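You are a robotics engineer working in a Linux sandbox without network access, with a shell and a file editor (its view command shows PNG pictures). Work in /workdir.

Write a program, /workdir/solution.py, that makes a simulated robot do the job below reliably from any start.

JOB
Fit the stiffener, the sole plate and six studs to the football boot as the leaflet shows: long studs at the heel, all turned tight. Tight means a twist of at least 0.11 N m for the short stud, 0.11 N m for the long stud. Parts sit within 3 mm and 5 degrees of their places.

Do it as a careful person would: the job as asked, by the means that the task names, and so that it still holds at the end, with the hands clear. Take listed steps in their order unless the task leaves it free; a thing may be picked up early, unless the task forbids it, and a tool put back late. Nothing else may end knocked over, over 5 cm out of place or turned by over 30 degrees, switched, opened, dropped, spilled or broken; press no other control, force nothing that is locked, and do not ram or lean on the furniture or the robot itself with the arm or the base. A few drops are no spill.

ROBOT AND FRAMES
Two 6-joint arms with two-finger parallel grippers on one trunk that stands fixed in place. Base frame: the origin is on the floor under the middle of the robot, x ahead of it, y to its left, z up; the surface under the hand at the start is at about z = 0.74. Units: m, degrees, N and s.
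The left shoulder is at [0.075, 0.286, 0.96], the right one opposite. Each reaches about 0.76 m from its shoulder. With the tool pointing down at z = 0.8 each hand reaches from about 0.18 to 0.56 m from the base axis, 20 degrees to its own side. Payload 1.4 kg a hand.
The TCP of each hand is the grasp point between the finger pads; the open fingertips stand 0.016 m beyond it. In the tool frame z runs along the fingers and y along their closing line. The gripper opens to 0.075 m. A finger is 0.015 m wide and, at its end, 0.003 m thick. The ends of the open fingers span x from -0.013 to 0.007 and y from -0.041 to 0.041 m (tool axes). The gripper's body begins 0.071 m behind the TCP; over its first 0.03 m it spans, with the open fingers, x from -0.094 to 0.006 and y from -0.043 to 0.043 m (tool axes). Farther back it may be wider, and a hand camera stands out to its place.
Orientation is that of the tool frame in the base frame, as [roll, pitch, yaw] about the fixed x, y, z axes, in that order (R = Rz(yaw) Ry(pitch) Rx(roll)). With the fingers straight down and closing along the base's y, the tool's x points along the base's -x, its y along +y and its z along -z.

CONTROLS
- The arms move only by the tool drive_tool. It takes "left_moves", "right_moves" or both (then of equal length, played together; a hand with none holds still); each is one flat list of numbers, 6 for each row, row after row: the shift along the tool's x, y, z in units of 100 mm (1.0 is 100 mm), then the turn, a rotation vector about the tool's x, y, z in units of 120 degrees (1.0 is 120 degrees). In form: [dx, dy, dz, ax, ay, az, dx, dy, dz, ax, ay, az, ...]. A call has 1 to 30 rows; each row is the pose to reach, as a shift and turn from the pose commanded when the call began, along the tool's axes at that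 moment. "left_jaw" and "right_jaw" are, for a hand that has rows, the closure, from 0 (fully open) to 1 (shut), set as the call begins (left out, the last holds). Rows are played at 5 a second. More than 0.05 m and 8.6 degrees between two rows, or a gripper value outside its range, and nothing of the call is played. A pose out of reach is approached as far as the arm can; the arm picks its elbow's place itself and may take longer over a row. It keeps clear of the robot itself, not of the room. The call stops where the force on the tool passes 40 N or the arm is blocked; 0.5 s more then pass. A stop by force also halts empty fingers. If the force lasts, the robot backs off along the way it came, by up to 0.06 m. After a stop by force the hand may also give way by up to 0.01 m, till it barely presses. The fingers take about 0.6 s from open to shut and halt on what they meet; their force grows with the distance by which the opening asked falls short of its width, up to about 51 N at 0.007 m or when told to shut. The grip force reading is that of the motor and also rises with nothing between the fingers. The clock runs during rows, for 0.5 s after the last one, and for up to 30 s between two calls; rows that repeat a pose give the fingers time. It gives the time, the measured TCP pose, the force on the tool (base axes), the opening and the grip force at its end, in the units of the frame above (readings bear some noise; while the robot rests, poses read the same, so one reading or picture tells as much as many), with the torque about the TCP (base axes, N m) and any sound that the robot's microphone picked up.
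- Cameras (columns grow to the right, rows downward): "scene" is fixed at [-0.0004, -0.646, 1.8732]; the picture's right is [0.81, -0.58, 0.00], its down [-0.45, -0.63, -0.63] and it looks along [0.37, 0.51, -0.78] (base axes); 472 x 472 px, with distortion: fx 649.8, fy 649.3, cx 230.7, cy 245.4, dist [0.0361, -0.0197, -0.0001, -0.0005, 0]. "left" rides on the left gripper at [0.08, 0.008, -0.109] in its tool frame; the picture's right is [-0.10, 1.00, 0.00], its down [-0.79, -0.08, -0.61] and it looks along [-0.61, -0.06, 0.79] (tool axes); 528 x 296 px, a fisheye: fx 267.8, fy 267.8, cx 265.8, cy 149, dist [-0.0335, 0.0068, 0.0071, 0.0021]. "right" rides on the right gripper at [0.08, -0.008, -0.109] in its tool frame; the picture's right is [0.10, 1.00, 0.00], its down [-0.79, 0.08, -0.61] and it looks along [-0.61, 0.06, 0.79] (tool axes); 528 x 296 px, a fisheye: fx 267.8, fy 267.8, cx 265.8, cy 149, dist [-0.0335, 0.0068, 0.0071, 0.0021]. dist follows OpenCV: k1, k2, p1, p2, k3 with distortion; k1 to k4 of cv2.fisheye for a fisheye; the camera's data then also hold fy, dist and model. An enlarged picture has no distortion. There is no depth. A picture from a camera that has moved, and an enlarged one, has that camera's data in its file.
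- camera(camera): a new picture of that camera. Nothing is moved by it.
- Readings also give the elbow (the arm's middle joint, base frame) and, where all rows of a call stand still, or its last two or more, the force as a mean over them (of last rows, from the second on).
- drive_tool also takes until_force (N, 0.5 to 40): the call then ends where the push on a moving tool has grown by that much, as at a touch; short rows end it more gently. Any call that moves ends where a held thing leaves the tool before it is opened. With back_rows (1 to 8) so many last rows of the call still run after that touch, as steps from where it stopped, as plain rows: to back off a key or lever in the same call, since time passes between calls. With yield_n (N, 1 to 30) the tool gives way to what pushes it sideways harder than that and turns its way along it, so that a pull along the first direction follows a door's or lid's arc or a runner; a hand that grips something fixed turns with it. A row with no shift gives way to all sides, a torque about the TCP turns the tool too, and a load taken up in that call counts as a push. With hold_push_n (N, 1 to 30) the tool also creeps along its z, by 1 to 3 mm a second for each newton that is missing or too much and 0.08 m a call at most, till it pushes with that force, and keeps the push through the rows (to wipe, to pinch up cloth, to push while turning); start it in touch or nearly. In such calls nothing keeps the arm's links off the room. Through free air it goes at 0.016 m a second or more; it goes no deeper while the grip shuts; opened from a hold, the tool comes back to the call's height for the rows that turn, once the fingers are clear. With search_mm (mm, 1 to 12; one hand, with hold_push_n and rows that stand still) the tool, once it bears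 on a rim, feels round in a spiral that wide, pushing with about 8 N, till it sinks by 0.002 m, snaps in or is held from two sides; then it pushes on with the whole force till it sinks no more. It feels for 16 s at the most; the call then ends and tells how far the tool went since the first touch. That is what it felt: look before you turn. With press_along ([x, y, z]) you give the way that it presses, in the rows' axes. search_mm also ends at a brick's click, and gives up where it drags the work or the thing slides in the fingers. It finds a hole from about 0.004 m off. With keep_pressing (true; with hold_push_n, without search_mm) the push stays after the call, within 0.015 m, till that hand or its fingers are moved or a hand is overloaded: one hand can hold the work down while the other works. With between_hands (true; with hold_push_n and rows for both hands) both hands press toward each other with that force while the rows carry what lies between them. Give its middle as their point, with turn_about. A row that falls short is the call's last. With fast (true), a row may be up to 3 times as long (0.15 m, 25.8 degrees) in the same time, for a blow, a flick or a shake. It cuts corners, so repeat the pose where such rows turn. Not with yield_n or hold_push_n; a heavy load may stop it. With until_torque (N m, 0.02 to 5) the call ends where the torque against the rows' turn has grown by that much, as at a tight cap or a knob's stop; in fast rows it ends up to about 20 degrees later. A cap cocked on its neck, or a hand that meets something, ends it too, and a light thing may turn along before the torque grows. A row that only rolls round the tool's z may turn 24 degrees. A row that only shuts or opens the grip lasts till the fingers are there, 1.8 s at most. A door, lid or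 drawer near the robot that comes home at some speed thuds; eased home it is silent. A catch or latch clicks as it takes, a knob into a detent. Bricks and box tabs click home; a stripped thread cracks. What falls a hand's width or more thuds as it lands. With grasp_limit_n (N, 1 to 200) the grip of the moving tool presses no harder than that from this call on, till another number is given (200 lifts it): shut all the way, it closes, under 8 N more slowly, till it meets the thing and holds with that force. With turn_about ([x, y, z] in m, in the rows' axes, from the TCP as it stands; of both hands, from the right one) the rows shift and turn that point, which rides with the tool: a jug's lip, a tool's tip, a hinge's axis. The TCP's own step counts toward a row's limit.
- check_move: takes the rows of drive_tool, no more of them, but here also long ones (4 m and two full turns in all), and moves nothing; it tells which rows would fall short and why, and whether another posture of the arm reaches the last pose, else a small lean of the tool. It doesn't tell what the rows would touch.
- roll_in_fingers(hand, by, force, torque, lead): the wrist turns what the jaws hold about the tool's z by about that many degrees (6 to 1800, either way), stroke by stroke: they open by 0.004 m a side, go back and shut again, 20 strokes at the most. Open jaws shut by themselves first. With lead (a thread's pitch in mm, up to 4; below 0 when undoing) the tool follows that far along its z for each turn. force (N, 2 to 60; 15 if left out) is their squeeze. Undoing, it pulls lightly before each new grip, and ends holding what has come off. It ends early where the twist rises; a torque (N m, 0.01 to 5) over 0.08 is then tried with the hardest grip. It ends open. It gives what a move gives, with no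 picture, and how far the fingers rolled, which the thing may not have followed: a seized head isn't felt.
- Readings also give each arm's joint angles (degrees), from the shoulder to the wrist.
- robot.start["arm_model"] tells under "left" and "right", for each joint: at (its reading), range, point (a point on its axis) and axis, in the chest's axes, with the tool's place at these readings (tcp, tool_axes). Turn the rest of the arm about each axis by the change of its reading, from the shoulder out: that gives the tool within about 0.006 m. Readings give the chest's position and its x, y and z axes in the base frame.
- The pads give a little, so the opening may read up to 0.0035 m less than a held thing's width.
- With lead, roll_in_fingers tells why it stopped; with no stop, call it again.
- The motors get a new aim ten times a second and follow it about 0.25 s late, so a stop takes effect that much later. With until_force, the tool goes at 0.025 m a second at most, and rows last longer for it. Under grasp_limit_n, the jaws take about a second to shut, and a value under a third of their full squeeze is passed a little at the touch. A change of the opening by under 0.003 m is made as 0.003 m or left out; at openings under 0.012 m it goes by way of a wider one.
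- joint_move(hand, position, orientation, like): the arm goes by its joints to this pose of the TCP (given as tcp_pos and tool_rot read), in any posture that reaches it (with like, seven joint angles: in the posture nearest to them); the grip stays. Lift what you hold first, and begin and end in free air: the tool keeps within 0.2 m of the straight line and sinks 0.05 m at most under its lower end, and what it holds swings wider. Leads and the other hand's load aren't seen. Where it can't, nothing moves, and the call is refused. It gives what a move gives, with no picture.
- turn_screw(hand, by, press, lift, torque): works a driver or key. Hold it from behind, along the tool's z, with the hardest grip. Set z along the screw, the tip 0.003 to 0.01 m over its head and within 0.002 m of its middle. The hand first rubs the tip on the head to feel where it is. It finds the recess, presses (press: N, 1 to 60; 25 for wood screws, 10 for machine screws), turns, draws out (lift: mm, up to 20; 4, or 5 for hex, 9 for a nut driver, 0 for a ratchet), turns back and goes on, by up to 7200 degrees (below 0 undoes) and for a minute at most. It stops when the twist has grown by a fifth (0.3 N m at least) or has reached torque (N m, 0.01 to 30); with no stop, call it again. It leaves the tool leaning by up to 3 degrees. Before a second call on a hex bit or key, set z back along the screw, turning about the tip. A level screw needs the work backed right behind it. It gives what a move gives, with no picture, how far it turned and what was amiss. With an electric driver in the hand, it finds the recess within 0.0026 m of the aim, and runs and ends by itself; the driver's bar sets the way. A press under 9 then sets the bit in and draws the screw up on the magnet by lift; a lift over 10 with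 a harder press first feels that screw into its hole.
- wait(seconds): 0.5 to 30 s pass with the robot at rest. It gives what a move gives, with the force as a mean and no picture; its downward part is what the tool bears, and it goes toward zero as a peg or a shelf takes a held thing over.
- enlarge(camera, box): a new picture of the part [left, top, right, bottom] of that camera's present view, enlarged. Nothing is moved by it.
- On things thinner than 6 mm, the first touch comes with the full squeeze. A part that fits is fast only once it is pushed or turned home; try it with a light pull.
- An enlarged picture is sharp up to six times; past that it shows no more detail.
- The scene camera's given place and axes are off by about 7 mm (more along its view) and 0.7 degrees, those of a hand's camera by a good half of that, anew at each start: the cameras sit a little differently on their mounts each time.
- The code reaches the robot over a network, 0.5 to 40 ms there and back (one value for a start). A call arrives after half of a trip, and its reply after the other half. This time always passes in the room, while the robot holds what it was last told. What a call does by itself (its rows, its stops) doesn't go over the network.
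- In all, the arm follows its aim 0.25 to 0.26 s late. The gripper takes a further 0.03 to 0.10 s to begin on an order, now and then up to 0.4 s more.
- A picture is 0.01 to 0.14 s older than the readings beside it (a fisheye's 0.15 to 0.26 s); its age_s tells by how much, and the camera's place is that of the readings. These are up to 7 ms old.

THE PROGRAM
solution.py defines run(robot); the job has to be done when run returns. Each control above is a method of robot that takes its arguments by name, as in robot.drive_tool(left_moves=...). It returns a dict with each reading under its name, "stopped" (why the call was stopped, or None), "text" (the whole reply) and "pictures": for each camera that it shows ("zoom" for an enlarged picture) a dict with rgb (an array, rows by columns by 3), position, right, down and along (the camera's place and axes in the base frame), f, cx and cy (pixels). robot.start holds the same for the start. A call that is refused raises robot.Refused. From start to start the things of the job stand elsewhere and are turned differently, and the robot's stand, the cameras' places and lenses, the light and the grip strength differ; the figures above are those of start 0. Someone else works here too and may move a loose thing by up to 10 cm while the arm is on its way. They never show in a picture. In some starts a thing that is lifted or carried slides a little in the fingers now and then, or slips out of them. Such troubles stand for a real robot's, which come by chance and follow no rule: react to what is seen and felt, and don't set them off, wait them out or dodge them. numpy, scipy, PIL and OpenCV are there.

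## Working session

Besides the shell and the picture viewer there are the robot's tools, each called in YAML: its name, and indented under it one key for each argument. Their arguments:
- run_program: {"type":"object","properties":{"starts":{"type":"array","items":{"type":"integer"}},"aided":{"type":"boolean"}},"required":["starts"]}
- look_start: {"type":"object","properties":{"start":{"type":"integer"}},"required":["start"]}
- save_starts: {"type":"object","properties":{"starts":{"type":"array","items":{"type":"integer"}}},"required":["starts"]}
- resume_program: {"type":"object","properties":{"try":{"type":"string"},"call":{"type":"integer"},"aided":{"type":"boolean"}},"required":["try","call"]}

Start 0 reads:
t: 0.0
left_tcp_pos: [0.2621, 0.0776, 1.0213]
left_tool_rot: [179.8, 0.5, 179.3]
left_force: [-0.1, 0.5, -0.1]
left_moment: [-0.01, -0.04, -0.02]
left_finger_gap: 0.0751
left_grip_force: 0.0
left_joint angles: [42.4, 13.8, 0.0, 79.5, 86.4, 90.5, 41.7]
left_elbow: [0.1209, 0.2438, 1.2161]
right_tcp_pos: [0.288, -0.1696, 1.0202]
right_tool_rot: [-179.7, 0.1, -179.4]
right_force: [-0.1, -0.2, -0.5]
right_moment: [-0.01, 0.01, 0.0]
right_finger_gap: 0.0751
right_grip_force: 0.1
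right_joint angles: [25.9, 7.1, 0.0, 87.9, 85.1, 90.3, 25.3]
right_elbow: [0.1069, -0.277, 1.2219]
chest position: [0.0001, -0.0001, 0.9602]
chest axes: [[1.0, -0.0002, 0.0], [0.0002, 1.0, 0.0], [0.0, 0.0, 1.0]]
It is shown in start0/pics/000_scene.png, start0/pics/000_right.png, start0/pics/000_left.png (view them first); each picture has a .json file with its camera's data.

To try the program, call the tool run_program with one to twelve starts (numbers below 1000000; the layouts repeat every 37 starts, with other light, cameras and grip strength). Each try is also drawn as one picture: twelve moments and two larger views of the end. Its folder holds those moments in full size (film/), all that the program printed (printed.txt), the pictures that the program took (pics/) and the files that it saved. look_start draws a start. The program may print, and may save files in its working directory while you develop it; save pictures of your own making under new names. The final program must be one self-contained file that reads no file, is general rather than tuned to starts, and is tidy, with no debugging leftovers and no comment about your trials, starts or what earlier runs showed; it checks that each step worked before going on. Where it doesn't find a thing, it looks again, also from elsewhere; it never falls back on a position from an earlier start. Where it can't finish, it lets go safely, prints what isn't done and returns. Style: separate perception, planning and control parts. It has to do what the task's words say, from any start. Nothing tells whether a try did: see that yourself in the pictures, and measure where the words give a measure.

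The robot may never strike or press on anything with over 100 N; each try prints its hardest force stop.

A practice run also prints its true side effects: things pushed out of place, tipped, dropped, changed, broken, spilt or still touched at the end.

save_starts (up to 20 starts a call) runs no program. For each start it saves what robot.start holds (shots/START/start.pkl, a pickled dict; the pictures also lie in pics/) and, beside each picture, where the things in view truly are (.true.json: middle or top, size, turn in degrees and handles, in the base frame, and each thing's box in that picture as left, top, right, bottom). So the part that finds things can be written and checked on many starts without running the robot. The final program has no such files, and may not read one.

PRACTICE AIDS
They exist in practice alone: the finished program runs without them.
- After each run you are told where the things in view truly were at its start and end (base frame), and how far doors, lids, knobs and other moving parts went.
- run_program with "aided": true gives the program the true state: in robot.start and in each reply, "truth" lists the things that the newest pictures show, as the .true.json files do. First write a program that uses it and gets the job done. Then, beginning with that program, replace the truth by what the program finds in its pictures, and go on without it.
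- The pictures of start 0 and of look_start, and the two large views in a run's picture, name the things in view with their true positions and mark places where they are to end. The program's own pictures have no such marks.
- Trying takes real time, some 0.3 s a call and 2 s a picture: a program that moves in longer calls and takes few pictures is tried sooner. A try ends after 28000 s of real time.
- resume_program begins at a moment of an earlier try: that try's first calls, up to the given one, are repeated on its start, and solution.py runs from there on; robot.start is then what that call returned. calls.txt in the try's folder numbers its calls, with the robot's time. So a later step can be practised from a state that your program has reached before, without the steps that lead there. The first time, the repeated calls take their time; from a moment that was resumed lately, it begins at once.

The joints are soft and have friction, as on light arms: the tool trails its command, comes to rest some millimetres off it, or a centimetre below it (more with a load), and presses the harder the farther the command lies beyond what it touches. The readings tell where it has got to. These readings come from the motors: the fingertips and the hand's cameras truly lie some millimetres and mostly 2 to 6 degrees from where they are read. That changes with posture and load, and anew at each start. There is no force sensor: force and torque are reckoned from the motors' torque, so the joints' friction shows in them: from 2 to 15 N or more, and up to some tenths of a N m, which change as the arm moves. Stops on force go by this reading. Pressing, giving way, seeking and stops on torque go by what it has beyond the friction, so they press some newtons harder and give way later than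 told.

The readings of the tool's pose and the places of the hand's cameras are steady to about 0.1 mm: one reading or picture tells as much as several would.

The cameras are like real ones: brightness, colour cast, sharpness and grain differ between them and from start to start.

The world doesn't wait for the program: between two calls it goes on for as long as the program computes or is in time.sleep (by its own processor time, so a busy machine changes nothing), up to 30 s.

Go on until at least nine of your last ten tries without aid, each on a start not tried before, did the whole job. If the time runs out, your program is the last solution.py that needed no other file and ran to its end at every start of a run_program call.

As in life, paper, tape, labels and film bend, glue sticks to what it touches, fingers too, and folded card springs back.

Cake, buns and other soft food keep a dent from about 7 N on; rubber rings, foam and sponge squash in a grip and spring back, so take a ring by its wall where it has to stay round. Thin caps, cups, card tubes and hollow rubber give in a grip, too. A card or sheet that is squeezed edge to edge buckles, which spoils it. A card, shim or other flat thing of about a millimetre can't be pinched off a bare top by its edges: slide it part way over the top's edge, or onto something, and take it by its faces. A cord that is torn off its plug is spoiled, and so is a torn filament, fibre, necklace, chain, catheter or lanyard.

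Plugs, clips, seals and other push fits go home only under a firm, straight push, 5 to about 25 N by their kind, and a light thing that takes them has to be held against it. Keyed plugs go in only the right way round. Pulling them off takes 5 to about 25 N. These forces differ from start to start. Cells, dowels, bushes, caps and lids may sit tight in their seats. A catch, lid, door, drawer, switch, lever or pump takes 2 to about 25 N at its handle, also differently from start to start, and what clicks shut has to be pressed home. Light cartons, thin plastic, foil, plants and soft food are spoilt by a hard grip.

```bash
cd /workdir; ls -laR . | head -60; cat start0/pics/*.json; nproc; free -g; python3 -V; python3 -c "import cv2, numpy, scipy; print(cv2.__version__, numpy.__version__, scipy.__version__)"; pip list 2>/dev/null
```

```text
.:
total 16
drwxr-xr-x  4 agent agent 4096 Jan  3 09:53 .
drwxr-xr-x 22 root  root  4096 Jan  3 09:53 ..
drwxr-xr-x  2 agent agent 4096 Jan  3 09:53 pics
drwxr-xr-x  3 agent agent 4096 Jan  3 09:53 start0

./pics:
total 8
drwxr-xr-x 2 agent agent 4096 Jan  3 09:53 .
drwxr-xr-x 4 agent agent 4096 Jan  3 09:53 ..

./start0:
total 12
drwxr-xr-x 3 agent agent 4096 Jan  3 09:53 .
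drwxr-xr-x 4 agent agent 4096 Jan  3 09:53 ..
drwxr-xr-x 2 agent agent 4096 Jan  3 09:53 pics

./start0/pics:
total 736
drwxr-xr-x 2 agent agent   4096 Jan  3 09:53 .
drwxr-xr-x 3 agent agent   4096 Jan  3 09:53 ..
-rw-r--r-- 1 agent agent    275 Jan  1  1970 000_left.json
-rw-r--r-- 1 agent agent 196943 Jan  1  1970 000_left.png
-rw-r--r-- 1 agent agent    275 Jan  1  1970 000_right.json
-rw-r--r-- 1 agent agent 213423 Jan  1  1970 000_right.png
-rw-r--r-- 1 agent agent    278 Jan  1  1970 000_scene.json
-rw-r--r-- 1 agent agent 311590 Jan  1  1970 000_scene.png
{"position": [0.1804, 0.0856, 1.1297], "right": [0.1106, 0.9939, 0.0046], "down": [0.7801, -0.0897, 0.6191], "along": [0.6158, -0.0649, -0.7853], "f": 267.8, "cx": 265.8, "cy": 149.0, "fy": 267.8, "dist": [-0.0335, 0.0068, 0.0071, 0.0021], "model": "fisheye", "age_s": 0.186}{"position": [0.2076, -0.1775, 1.1309], "right": [-0.1068, 0.9943, -0.0053], "down": [0.7847, 0.0876, 0.6137], "along": [0.6106, 0.0614, -0.7896], "f": 267.8, "cx": 265.8, "cy": 149.0, "fy": 267.8, "dist": [-0.0335, 0.0068, 0.0071, 0.0021], "model": "fisheye", "age_s": 0.16}{"position": [-0.0004, -0.646, 1.8732], "right": [0.8124, -0.5831, 0.0], "down": [-0.4531, -0.6312, -0.6295], "along": [0.3671, 0.5114, -0.777], "f": 649.8, "cx": 230.7, "cy": 245.4, "fy": 649.3, "dist": [0.0361, -0.0197, -0.0001, -0.0005, 0], "model": "radial", "age_s": 0.082}2
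               total        used        free      shared  buff/cache   available
Mem:               3           0           3           0           0           3
Swap:              0           0           0
Python 3.13.15
4.12.0 2.3.5 1.16.1
```

View /workdir/start0/pics/000_scene.png

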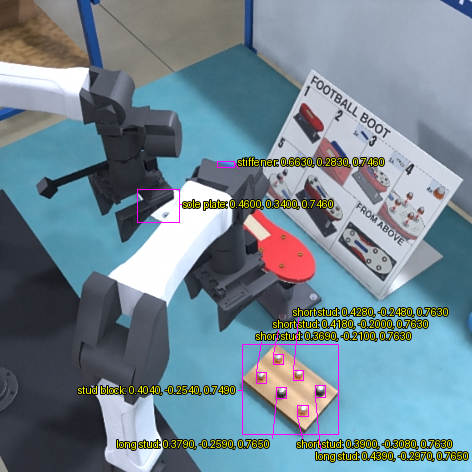

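View /workdir/start0/pics/000_right.png

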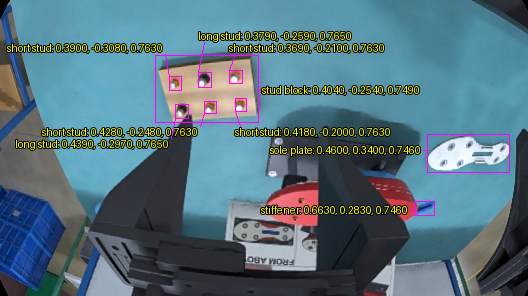

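View /workdir/start0/pics/000_left.png

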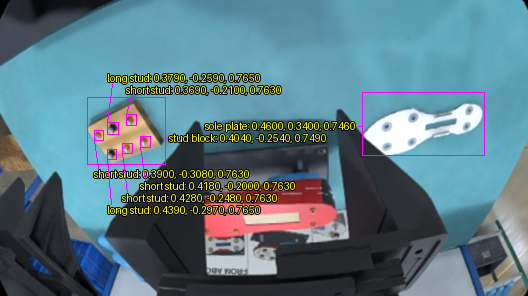

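save_starts:
  starts: [0,1,2,3,4,5,6,7,8,9,10,11,12,13,14,15,16,17,18,19]

```text
shots/0: start.pkl, pics/000_scene.true.json, pics/000_right.true.json, pics/000_left.true.json
shots/1: start.pkl, pics/000_scene.true.json, pics/000_right.true.json, pics/000_left.true.json
shots/2: start.pkl, pics/000_scene.true.json, pics/000_right.true.json, pics/000_left.true.json
shots/3: start.pkl, pics/000_scene.true.json, pics/000_right.true.json, pics/000_left.true.json
shots/4: start.pkl, pics/000_scene.true.json, pics/000_right.true.json, pics/000_left.true.json
shots/5: start.pkl, pics/000_scene.true.json, pics/000_right.true.json, pics/000_left.true.json
shots/6: start.pkl, pics/000_scene.true.json, pics/000_right.true.json, pics/000_left.true.json
shots/7: start.pkl, pics/000_scene.true.json, pics/000_right.true.json, pics/000_left.true.json
shots/8: start.pkl, pics/000_scene.true.json, pics/000_right.true.json, pics/000_left.true.json
shots/9: start.pkl, pics/000_scene.true.json, pics/000_right.true.json, pics/000_left.true.json
shots/10: start.pkl, pics/000_scene.true.json, pics/000_right.true.json, pics/000_left.true.json
shots/11: start.pkl, pics/000_scene.true.json, pics/000_right.true.json, pics/000_left.true.json
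shots/12: start.pkl, pics/000_scene.true.json, pics/000_right.true.json, pics/000_left.true.json
shots/13: start.pkl, pics/000_scene.true.json, pics/000_right.true.json, pics/000_left.true.json
shots/14: start.pkl, pics/000_scene.true.json, pics/000_right.true.json, pics/000_left.true.json
shots/15: start.pkl, pics/000_scene.true.json, pics/000_right.true.json, pics/000_left.true.json
shots/16: start.pkl, pics/000_scene.true.json, pics/000_right.true.json, pics/000_left.true.json
shots/17: start.pkl, pics/000_scene.true.json, pics/000_right.true.json, pics/000_left.true.json
shots/18: start.pkl, pics/000_scene.true.json, pics/000_right.true.json, pics/000_left.true.json
shots/19: start.pkl, pics/000_scene.true.json, pics/000_right.true.json, pics/000_left.true.json
```

```bash
cd /workdir; cat shots/0/pics/000_scene.true.json; echo; python3 -c "
import pickle
d=pickle.load(open('shots/0/start.pkl','rb'))
for k,v in d.items():
    if k=='pictures':
        for c,p in v.items(): print(c,{a:(b if a!='rgb' else b.shape) for a,b in p.items()})
    else: print(k,repr(v))
"
```

```text
{"time_s": 0.0, "things": [{"name": "stiffener", "centre": [0.663, 0.283, 0.746], "size": [0.09, 0.026, 0.012], "yaw": -58.0, "tilt": 0, "foot_top_z": [0.74, 0.752], "box": [217, 161, 234, 167]}, {"name": "sole plate", "centre": [0.46, 0.34, 0.746], "size": [0.28, 0.099, 0.012], "yaw": -82.0, "tilt": 0, "foot_top_z": [0.74, 0.752], "box": [137, 189, 179, 222]}, {"name": "short stud", "centre": [0.369, -0.21, 0.763], "size": [0.019, 0.019, 0.02], "yaw": -78.0, "tilt": 0, "foot_top_z": [0.753, 0.773], "box": [256, 372, 266, 383]}, {"name": "short stud", "centre": [0.39, -0.308, 0.763], "size": [0.019, 0.019, 0.02], "yaw": -78.0, "tilt": 0, "foot_top_z": [0.753, 0.773], "box": [297, 405, 308, 416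]}, {"name": "short stud", "centre": [0.418, -0.2, 0.763], "size": [0.019, 0.019, 0.02], "yaw": -78.0, "tilt": 0, "foot_top_z": [0.753, 0.773], "box": [273, 354, 283, 364]}, {"name": "short stud", "centre": [0.428, -0.248, 0.763], "size": [0.019, 0.019, 0.02], "yaw": -78.0, "tilt": 0, "foot_top_z": [0.753, 0.773], "box": [293, 370, 303, 380]}, {"name": "long stud", "centre": [0.379, -0.259, 0.765], "size": [0.019, 0.019, 0.024], "yaw": -78.0, "tilt": 0, "foot_top_z": [0.753, 0.777], "box": [276, 387, 286, 398]}, {"name": "long stud", "centre": [0.439, -0.297, 0.765], "size": [0.019, 0.019, 0.024], "yaw": -78.0, "tilt": 0, "foot_top_z": [0.753, 0.777], "box": [315, 385, 325, 397]}, {"name": "stud block", "centre": [0.404, -0.254, 0.749], "size": [0.15, 0.1, 0.018], "yaw": -78.0, "tilt": 0, "foot_top_z": [0.74, 0.758], "box": [242, 344, 338, 434]}]}
stopped None
text 't: 0.0\nleft_tcp_pos: [0.2621, 0.0776, 1.0213]\nleft_tool_rot: [179.8, 0.5, 179.3]\nleft_force: [-0.1, 0.5, -0.1]\nleft_moment: [-0.01, -0.04, -0.02]\nleft_finger_gap: 0.0751\nleft_grip_force: 0.0\nleft_joint angles: [42.4, 13.8, 0.0, 79.5, 86.4, 90.5, 41.7]\nleft_elbow: [0.1209, 0.2438, 1.2161]\nright_tcp_pos: [0.288, -0.1696, 1.0202]\nright_tool_rot: [-179.7, 0.1, -179.4]\nright_force: [-0.1, -0.2, -0.5]\nright_moment: [-0.01, 0.01, 0.0]\nright_finger_gap: 0.0751\nright_grip_force: 0.1\nright_joint angles: [25.9, 7.1, 0.0, 87.9, 85.1, 90.3, 25.3]\nright_elbow: [0.1069, -0.277, 1.2219]\nchest position: [0.0001, -0.0001, 0.9602]\nchest axes: [[1.0, -0.0002, 0.0], [0.0002, 1.0, 0.0], [0.0, 0.0, 1.0]]'
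t 0.0
left_tcp_pos [0.2621, 0.0776, 1.0213]
left_tool_rot [179.8, 0.5, 179.3]
left_force [-0.1, 0.5, -0.1]
left_moment [-0.01, -0.04, -0.02]
left_finger_gap 0.0751
left_grip_force 0.0
left_joint angles [42.4, 13.8, 0.0, 79.5, 86.4, 90.5, 41.7]
left_elbow [0.1209, 0.2438, 1.2161]
right_tcp_pos [0.288, -0.1696, 1.0202]
right_tool_rot [-179.7, 0.1, -179.4]
right_force [-0.1, -0.2, -0.5]
right_moment [-0.01, 0.01, 0.0]
right_finger_gap 0.0751
right_grip_force 0.1
right_joint angles [25.9, 7.1, 0.0, 87.9, 85.1, 90.3, 25.3]
right_elbow [0.1069, -0.277, 1.2219]
chest position [0.0001, -0.0001, 0.9602]
chest axes [[1.0, -0.0002, 0.0], [0.0002, 1.0, 0.0], [0.0, 0.0, 1.0]]
scene {'position': array([-4.0000e-04, -6.4600e-01,  1.8732e+00]), 'right': array([ 0.8124, -0.5831,  0.    ]), 'down': array([-0.4531, -0.6312, -0.6295]), 'along': array([ 0.3671,  0.5114, -0.777 ]), 'f': 649.8, 'cx': 230.7, 'cy': 245.4, 'fy': 649.3, 'dist': array([ 0.0361, -0.0197, -0.0001, -0.0005,  0.    ]), 'model': 'radial', 'age_s': 0.082, 'rgb': (472, 472, 3)}
right {'position': array([ 0.2076, -0.1775,  1.1309]), 'right': array([-0.1068,  0.9943, -0.0053]), 'down': array([0.7847, 0.0876, 0.6137]), 'along': array([ 0.6106,  0.0614, -0.7896]), 'f': 267.8, 'cx': 265.8, 'cy': 149.0, 'fy': 267.8, 'dist': array([-0.0335,  0.0068,  0.0071,  0.0021]), 'model': 'fisheye', 'age_s': 0.16, 'rgb': (296, 528, 3)}
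left {'position': array([0.1804, 0.0856, 1.1297]), 'right': array([0.1106, 0.9939, 0.0046]), 'down': array([ 0.7801, -0.0897,  0.6191]), 'along': array([ 0.6158, -0.0649, -0.7853]), 'f': 267.8, 'cx': 265.8, 'cy': 149.0, 'fy': 267.8, 'dist': array([-0.0335,  0.0068,  0.0071,  0.0021]), 'model': 'fisheye', 'age_s': 0.186, 'rgb': (296, 528, 3)}
arm_model {'left': {'at': [42.4, 13.84, 0.0, 79.51, 86.42, 90.47, 41.71], 'range': [[-148.0, 173.0], [-88.0, 118.0], [0.0, 0.0], [2.0, 175.0], [-88.0, 88.0], [2.0, 178.0], [-118.0, 118.0]], 'point': [[0.06, 0.3, -0.0409], [0.0748, 0.2865, 0.0], [0.0748, 0.2865, 0.0], [0.1214, 0.2439, 0.2563], [0.3046, 0.0766, 0.3019], [0.334, 0.0498, 0.2281], [0.3051, 0.0766, 0.1926]], 'axis': [[0.0, 0.0, -1.0], [0.6743, 0.7384, 0.0], [0.0, 0.0, 0.0], [0.6743, 0.7384, 0.0], [0.6743, 0.7384, 0.0], [0.7384, -0.6743, 0.004], [-0.0086, -0.0034, 1.0]], 'slides': [False, False, False, False, False, False, False], 'tcp': [0.2622, 0.0775, 0.0612], 'tool_axes': [[-0.9999, 0.0121, -0.0085], [0.0121, 0.9999, 0.0035], [0.0086, 0.0034, -1.0]]}, 'right': {'at': [25.89, 7.1, 0.0, 87.86, 85.08, 90.32, 25.29], 'range': [[-148.0, 173.0], [-88.0, 118.0], [0.0, 0.0], [2.0, 175.0], [-88.0, 88.0], [2.0, 178.0], [-118.0, 118.0]], 'point': [[0.06, -0.3, -0.0409], [0.078, -0.2912, 0.0], [0.078, -0.2912, 0.0], [0.1073, -0.277, 0.262], [0.3316, -0.1682, 0.3005], [0.3671, -0.151, 0.2265], [0.3316, -0.1684, 0.1912]], 'axis': [[0.0, 0.0, 1.0], [-0.4366, 0.8996, 0.0], [0.0, 0.0, 0.0], [-0.4366, 0.8996, 0.0], [-0.4366, 0.8996, 0.0], [-0.8996, -0.4366, 0.0008], [0.0017, -0.0054, -1.0]], 'slides': [False, False, False, False, False, False, False], 'tcp': [0.2878, -0.1696, 0.0602], 'tool_axes': [[-0.9999, -0.0105, -0.0016], [-0.0105, 0.9999, -0.0054], [0.0017, -0.0054, -1.0]]}}
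```

```bash
cd /workdir; mkdir -p v; python3 -c "
import pickle, numpy as np, cv2
ims=[]
for s in range(20):
    d=pickle.load(open(f'shots/{s}/start.pkl','rb'))
    im=d['pictures']['scene']['rgb'].copy()
    cv2.putText(im,str(s),(5,25),0,1,(255,255,0),2)
    ims.append(cv2.resize(im,(472,472)))
for k in range(0,20,12):
    a=ims[k:k+12]
    while len(a)%4: a.append(a[0]*0)
    M=np.vstack([np.hstack(a[i:i+4]) for i in range(0,len(a),4)])
    cv2.imwrite(f'v/sc{k}.png',M[...,::-1])
"
```

```text
(no output)
```

View /workdir/v/sc0.png

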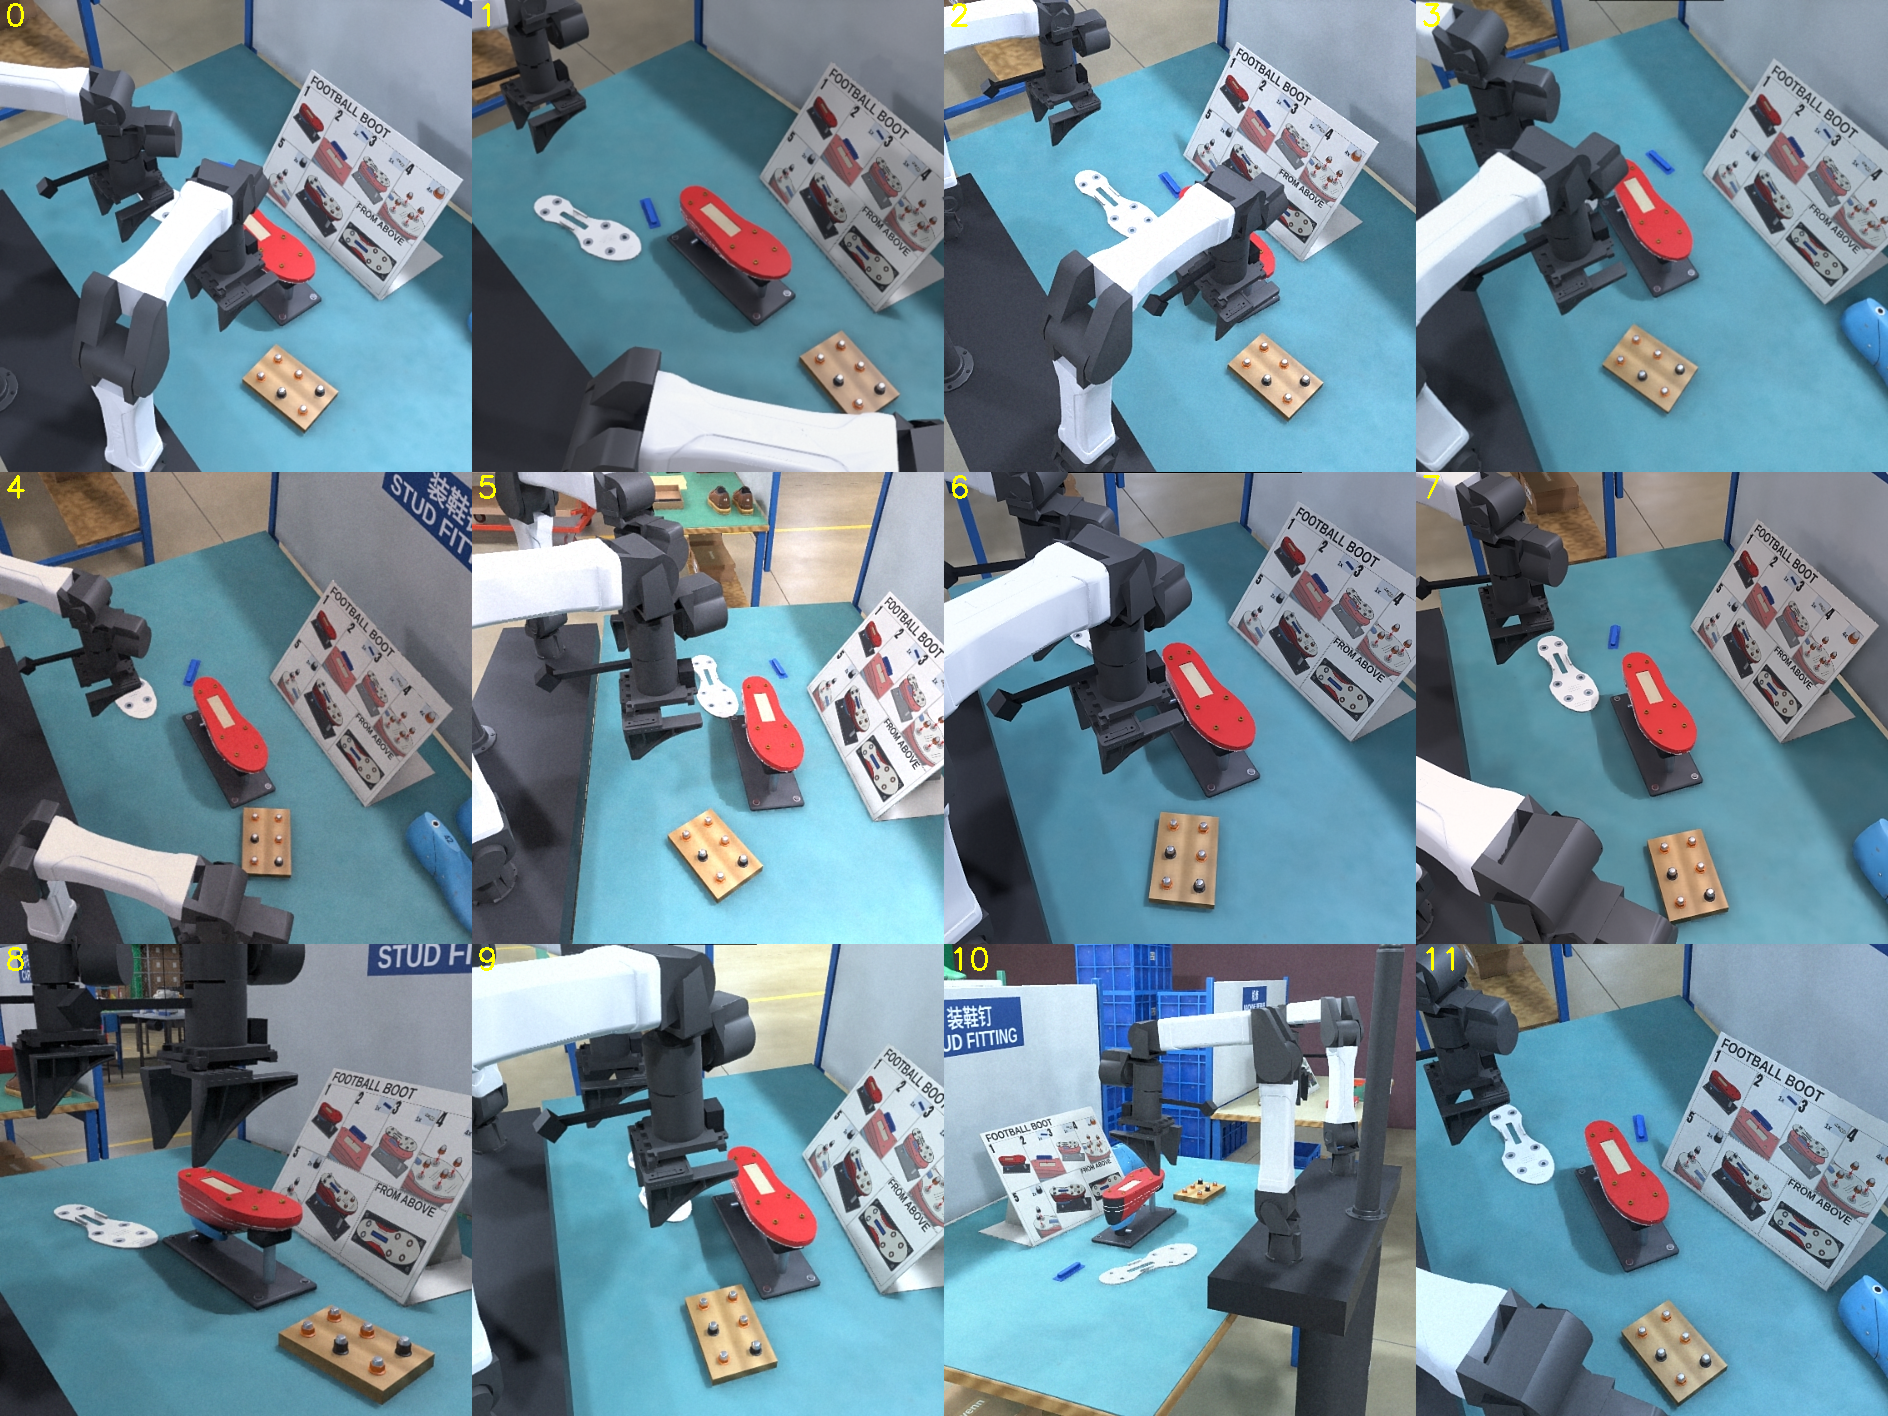

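```bash
cd /workdir; python3 -c "
import json
for s in range(20):
    T={}
    for c in ['scene','left','right']:
        for t in json.load(open(f'shots/{s}/pics/000_{c}.true.json'))['things']:
            T[(t['name'],tuple(t['centre']))]=t
    print(s, ' | '.join(f\"{t['name']} {t['centre']} {t['yaw']} {t['size']}\" for t in T.values() if 'stud' not in t['name'] or 'block' in t['name']))
"
```

```text
0 stiffener [0.663, 0.283, 0.746] -58.0 [0.09, 0.026, 0.012] | sole plate [0.46, 0.34, 0.746] -82.0 [0.28, 0.099, 0.012] | stud block [0.404, -0.254, 0.749] -78.0 [0.15, 0.1, 0.018]
1 stiffener [0.495, 0.224, 0.746] -111.0 [0.09, 0.026, 0.012] | sole plate [0.362, 0.278, 0.746] -75.0 [0.28, 0.099, 0.012]
2 stiffener [0.572, 0.264, 0.746] -93.0 [0.09, 0.026, 0.012] | sole plate [0.428, 0.278, 0.746] -82.0 [0.28, 0.099, 0.012] | stud block [0.464, -0.272, 0.749] -78.0 [0.15, 0.1, 0.018]
3 stiffener [0.665, 0.186, 0.746] -79.0 [0.09, 0.026, 0.012] | sole plate [0.412, 0.257, 0.746] -75.0 [0.28, 0.099, 0.012] | stud block [0.4, -0.264, 0.749] -63.0 [0.15, 0.1, 0.018]
4 stiffener [0.556, 0.262, 0.746] -128.0 [0.09, 0.026, 0.012] | sole plate [0.397, 0.315, 0.746] -92.0 [0.28, 0.099, 0.012] | stud block [0.505, -0.243, 0.749] -118.0 [0.15, 0.1, 0.018]
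5 stiffener [0.649, 0.33, 0.746] -83.0 [0.09, 0.026, 0.012] | sole plate [0.454, 0.279, 0.746] -84.0 [0.28, 0.099, 0.012] | stud block [0.391, -0.223, 0.749] -60.0 [0.15, 0.1, 0.018]
6 stiffener [0.574, 0.193, 0.746] -98.0 [0.09, 0.026, 0.012] | sole plate [0.439, 0.285, 0.746] -77.0 [0.28, 0.099, 0.012] | stud block [0.391, -0.228, 0.749] -120.0 [0.15, 0.1, 0.018]
7 stiffener [0.548, 0.345, 0.746] -112.0 [0.09, 0.026, 0.012] | sole plate [0.401, 0.257, 0.746] -85.0 [0.28, 0.099, 0.012] | stud block [0.479, -0.311, 0.749] -95.0 [0.15, 0.1, 0.018]
8 stiffener [0.709, 0.302, 0.746] -94.0 [0.09, 0.026, 0.012] | sole plate [0.421, 0.273, 0.746] -79.0 [0.28, 0.099, 0.012] | stud block [0.512, -0.285, 0.749] -82.0 [0.15, 0.1, 0.018]
9 stiffener [0.622, 0.188, 0.746] -101.0 [0.09, 0.026, 0.012] | sole plate [0.376, 0.23, 0.746] -85.0 [0.28, 0.099, 0.012] | stud block [0.4, -0.182, 0.749] -90.0 [0.15, 0.1, 0.018]
10 stiffener [0.539, 0.307, 0.746] -94.0 [0.09, 0.026, 0.012] | sole plate [0.391, 0.196, 0.746] -113.0 [0.28, 0.099, 0.012] | stud block [0.474, -0.308, 0.749] -96.0 [0.15, 0.1, 0.018]
11 stiffener [0.657, 0.21, 0.746] -107.0 [0.09, 0.026, 0.012] | sole plate [0.394, 0.275, 0.746] -88.0 [0.28, 0.099, 0.012] | stud block [0.487, -0.313, 0.749] -77.0 [0.15, 0.1, 0.018]
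12 stiffener [0.565, 0.259, 0.746] -120.0 [0.09, 0.026, 0.012] | sole plate [0.411, 0.323, 0.746] -67.0 [0.28, 0.099, 0.012]
13 stiffener [0.658, 0.292, 0.746] -120.0 [0.09, 0.026, 0.012] | sole plate [0.456, 0.281, 0.746] -92.0 [0.28, 0.099, 0.012] | stud block [0.507, -0.254, 0.749] -96.0 [0.15, 0.1, 0.018]
14 stiffener [0.646, 0.278, 0.746] -72.0 [0.09, 0.026, 0.012] | sole plate [0.375, 0.227, 0.746] -104.0 [0.28, 0.099, 0.012] | stud block [0.458, -0.293, 0.749] -87.0 [0.15, 0.1, 0.018]
15 sole plate [0.397, 0.293, 0.746] -64.0 [0.28, 0.099, 0.012] | stud block [0.412, -0.173, 0.749] -69.0 [0.15, 0.1, 0.018]
16 stiffener [0.671, 0.322, 0.746] -74.0 [0.09, 0.026, 0.012] | sole plate [0.375, 0.257, 0.746] -79.0 [0.28, 0.099, 0.012] | stud block [0.384, -0.161, 0.749] -56.0 [0.15, 0.1, 0.018]
17 stiffener [0.7, 0.251, 0.746] -114.0 [0.09, 0.026, 0.012] | sole plate [0.478, 0.3, 0.746] -102.0 [0.28, 0.099, 0.012] | stud block [0.51, -0.258, 0.749] -90.0 [0.15, 0.1, 0.018]
18 stiffener [0.6, 0.3, 0.746] -96.0 [0.09, 0.026, 0.012] | sole plate [0.462, 0.28, 0.746] -115.0 [0.28, 0.099, 0.012] | stud block [0.478, -0.309, 0.749] -56.0 [0.15, 0.1, 0.018]
19 stiffener [0.597, 0.203, 0.746] -78.0 [0.09, 0.026, 0.012] | sole plate [0.426, 0.332, 0.746] -109.0 [0.28, 0.099, 0.012] | stud block [0.408, -0.183, 0.749] -76.0 [0.15, 0.1, 0.018]
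```

save_starts:
  starts: [20,21,22,23,24,25,26,27,28,29,30,31,32,33,34,35,36]

```text
shots/20: start.pkl, pics/000_scene.true.json, pics/000_right.true.json, pics/000_left.true.json
shots/21: start.pkl, pics/000_scene.true.json, pics/000_right.true.json, pics/000_left.true.json
shots/22: start.pkl, pics/000_scene.true.json, pics/000_right.true.json, pics/000_left.true.json
shots/23: start.pkl, pics/000_scene.true.json, pics/000_right.true.json, pics/000_left.true.json
shots/24: start.pkl, pics/000_scene.true.json, pics/000_right.true.json, pics/000_left.true.json
shots/25: start.pkl, pics/000_scene.true.json, pics/000_right.true.json, pics/000_left.true.json
shots/26: start.pkl, pics/000_scene.true.json, pics/000_right.true.json, pics/000_left.true.json
shots/27: start.pkl, pics/000_scene.true.json, pics/000_right.true.json, pics/000_left.true.json
shots/28: start.pkl, pics/000_scene.true.json, pics/000_right.true.json, pics/000_left.true.json
shots/29: start.pkl, pics/000_scene.true.json, pics/000_right.true.json, pics/000_left.true.json
shots/30: start.pkl, pics/000_scene.true.json, pics/000_right.true.json, pics/000_left.true.json
shots/31: start.pkl, pics/000_scene.true.json, pics/000_right.true.json, pics/000_left.true.json
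shots/32: start.pkl, pics/000_scene.true.json, pics/000_right.true.json, pics/000_left.true.json
shots/33: start.pkl, pics/000_scene.true.json, pics/000_right.true.json, pics/000_left.true.json
shots/34: start.pkl, pics/000_scene.true.json, pics/000_right.true.json, pics/000_left.true.json
shots/35: start.pkl, pics/000_scene.true.json, pics/000_right.true.json, pics/000_left.true.json
shots/36: start.pkl, pics/000_scene.true.json, pics/000_right.true.json, pics/000_left.true.json
```

```bash
cd /workdir; cat > solution.py <<'E'
import numpy as np, pickle
from PIL import Image
def run(robot):
    print(robot.start['text'])
    for i,b in enumerate([[270,60,472,300],[290,100,400,200],[360,130,472,240],[270,150,370,250],[330,200,430,300]]):
        r=robot.enlarge(camera='scene',box=b)
        print(r['text'])
        p=r['pictures']['zoom']
        print({k:(v if k!='rgb' else v.shape) for k,v in p.items()})
    for b in [[190,170,350,330],[50,180,200,280],[160,190,200,240],[320,320,440,430]]:
        r=robot.enlarge(camera='scene',box=b)
    r=robot.camera(camera='left')
    r=robot.enlarge(camera='left',box=[200,100,330,200])
    p=r['pictures']['zoom']
    print({k:(v if k!='rgb' else v.shape) for k,v in p.items()})
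    print(r.keys())
    print([a for a in dir(robot) if not a.startswith('_')])
E
```

```text
(no output)
```

run_program:
  starts: [1]
  aided: true

```text
start 1: the program ran to its end; ended at 0 s after 11 calls; force stops 0; side effects: none; picture: runs/003_start1/film.png
truly, at the start (base frame, m): stiffener middle [0.495, 0.224, 0.746], turned -111.0 degrees; sole plate middle [0.362, 0.278, 0.746], turned -75.0 degrees; short stud middle [0.51, -0.268, 0.763], turned -97.0 degrees; short stud middle [0.499, -0.367, 0.763], turned -97.0 degrees; short stud middle [0.56, -0.274, 0.763], turned -97.0 degrees; short stud middle [0.554, -0.323, 0.763], turned -97.0 degrees; long stud middle [0.505, -0.317, 0.765], turned -97.0 degrees; long stud middle [0.548, -0.373, 0.765], turned -97.0 degrees
truly, at the end (base frame, m): stiffener middle [0.495, 0.224, 0.746], turned -111.0 degrees; sole plate middle [0.362, 0.278, 0.746], turned -75.0 degrees; short stud middle [0.51, -0.268, 0.763], turned -97.0 degrees; short stud middle [0.499, -0.367, 0.763], turned -97.0 degrees; short stud middle [0.56, -0.274, 0.763], turned -97.0 degrees; short stud middle [0.554, -0.323, 0.763], turned -97.0 degrees; long stud middle [0.505, -0.317, 0.765], turned -97.0 degrees; long stud middle [0.548, -0.373, 0.765], turned -97.0 degrees
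-1.0, -0.4, -0.1]
left_moment: [0.03, -0.01, 0.03]
left_finger_gap: 0.075
left_grip_force: 0.0
left_joint angles: [0.1, 4.4, 0.0, 91.4, 84.2, 90.7, -0.6]
left_elbow: [0.1001, 0.3001, 1.2231]
right_tcp_pos: [0.221, -0.5096, 1.0192]
right_tool_rot: [-179.7, 0.1, 179.4]
right_force: [-0.4, -0.1, -0.3]
right_moment: [0.01, 0.0, -0.01]
right_finger_gap: 0.075
right_grip_force: 0.1
right_joint angles: [-45.6, 5.0, 0.0, 90.4, 84.4, 90.1, -45.0]
right_elbow: [0.0898, -0.3312, 1.223]
chest position: [0.0001, -0.0, 0.9598]
chest axes: [[1.0, -0.0002, 0.0], [0.0002, 1.0, 0.0], [0.0, 0.0, 1.0]]
1.97 times; it has an f, cx and cy of its own
{'position': array([ 0.0195, -0.5121,  1.7013]), 'right': array([ 0.7617, -0.6479,  0.    ]), 'down': array([-0.5051, -0.5938, -0.6263]), 'along': array([ 0.4058,  0.4771, -0.7796]), 'f': 1148.9, 'cx': -12.9, 'cy': 364.3, 'age_s': 0.019, 'rgb': (472, 472, 3)}
4.30 times; it has an f, cx and cy of its own
{'position': array([ 0.0195, -0.5121,  1.7013]), 'right': array([ 0.7617, -0.6479,  0.    ]), 'down': array([-0.5051, -0.5938, -0.6263]), 'along': array([ 0.4058,  0.4771, -0.7796]), 'f': 2508.4, 'cx': -254.7, 'cy': 645.7, 'age_s': 0.039, 'rgb': (472, 472, 3)}
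4.25 times; it has an f, cx and cy of its own
{'position': array([ 0.0195, -0.5121,  1.7013]), 'right': array([ 0.7617, -0.6479,  0.    ]), 'down': array([-0.5051, -0.5938, -0.6263]), 'along': array([ 0.4058,  0.4771, -0.7796]), 'f': 2474.7, 'cx': -547.6, 'cy': 491.8, 'age_s': 0.036, 'rgb': (472, 472, 3)}
4.72 times; it has an f, cx and cy of its own
{'position': array([ 0.0195, -0.5121,  1.7013]), 'right': array([ 0.7617, -0.6479,  0.    ]), 'down': array([-0.5051, -0.5938, -0.6263]), 'along': array([ 0.4058,  0.4771, -0.7796]), 'f': 2752.3, 'cx': -185.3, 'cy': 450.3, 'age_s': 0.022, 'rgb': (472, 472, 3)}
4.72 times; it has an f, cx and cy of its own
{'position': array([ 0.0195, -0.5121,  1.7013]), 'right': array([ 0.7617, -0.6479,  0.    ]), 'down': array([-0.5051, -0.5938, -0.6263]), 'along': array([ 0.4058,  0.4771, -0.7796]), 'f': 2752.3, 'cx': -467.2, 'cy': 214.1, 'age_s': 0.019, 'rgb': (472, 472, 3)}
{'position': array([0.2254, 0.3092, 1.127 ]), 'right': array([0.1101, 0.9938, 0.0116]), 'down': array([ 0.7856, -0.0942,  0.6116]), 'along': array([ 0.6089, -0.0582, -0.7911]), 'f': 1049.3, 'cx': 267.1, 'cy': 259.4, 'age_s': 0.206, 'rgb': (528, 528, 3)}
dict_keys(['stopped', 'text', '3.92 times; it has an f, cx and cy of its own', 'truth', 'pictures'])
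['Refused', 'start']
```

```bash
cd /workdir; ls -R runs/003_start1 | head -60; cat runs/003_start1/calls.txt
```

```text
runs/003_start1:
calls.txt
film
film.png
pics
printed.txt
solution.py

runs/003_start1/film:
00_0s.png
01_0s.png
02_0s.png
03_0s.png
04_0s.png
05_0s.png
06_0s.png
07_0s.png
08_0s.png
09_0s.png
10_0s.png
11_0s.png

runs/003_start1/pics:
000_left.json
000_left.png
000_right.json
000_right.png
000_scene.json
000_scene.png
001_zoom.json
001_zoom.png
002_zoom.json
002_zoom.png
003_zoom.json
003_zoom.png
004_zoom.json
004_zoom.png
005_zoom.json
005_zoom.png
006_zoom.json
006_zoom.png
007_zoom.json
007_zoom.png
008_zoom.json
008_zoom.png
009_zoom.json
009_zoom.png
010_left.json
010_left.png
011_zoom.json
011_zoom.png
1 0.0 s enlarge
2 0.1 s enlarge
3 0.1 s enlarge
4 0.1 s enlarge
5 0.1 s enlarge
6 0.1 s enlarge
7 0.2 s enlarge
8 0.2 s enlarge
9 0.2 s enlarge
10 0.2 s camera
11 0.3 s enlarge
```

```bash
cd /workdir; cat > mont.py <<'E'
import sys, cv2, numpy as np
# usage: mont.py out cols scale files...
out,cols,sc=sys.argv[1],int(sys.argv[2]),float(sys.argv[3])
ims=[]
for f in sys.argv[4:]:
    im=cv2.imread(f)
    im=cv2.resize(im,None,fx=sc,fy=sc,interpolation=cv2.INTER_CUBIC if sc>1 else cv2.INTER_AREA)
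    cv2.putText(im,f.split('/')[-1][:-4],(3,14),0,0.5,(0,255,255),1)
    ims.append(im)
H=max(i.shape[0] for i in ims);W=max(i.shape[1] for i in ims)
ims=[cv2.copyMakeBorder(i,0,H-i.shape[0],0,W-i.shape[1],0) for i in ims]
while len(ims)%cols: ims.append(ims[0]*0)
cv2.imwrite(out,np.vstack([np.hstack(ims[i:i+cols]) for i in range(0,len(ims),cols)]))
E
python3 mont.py v/a.png 3 1.3 runs/003_start1/pics/00[1-9]_zoom.png
```

```text
(no output)
```

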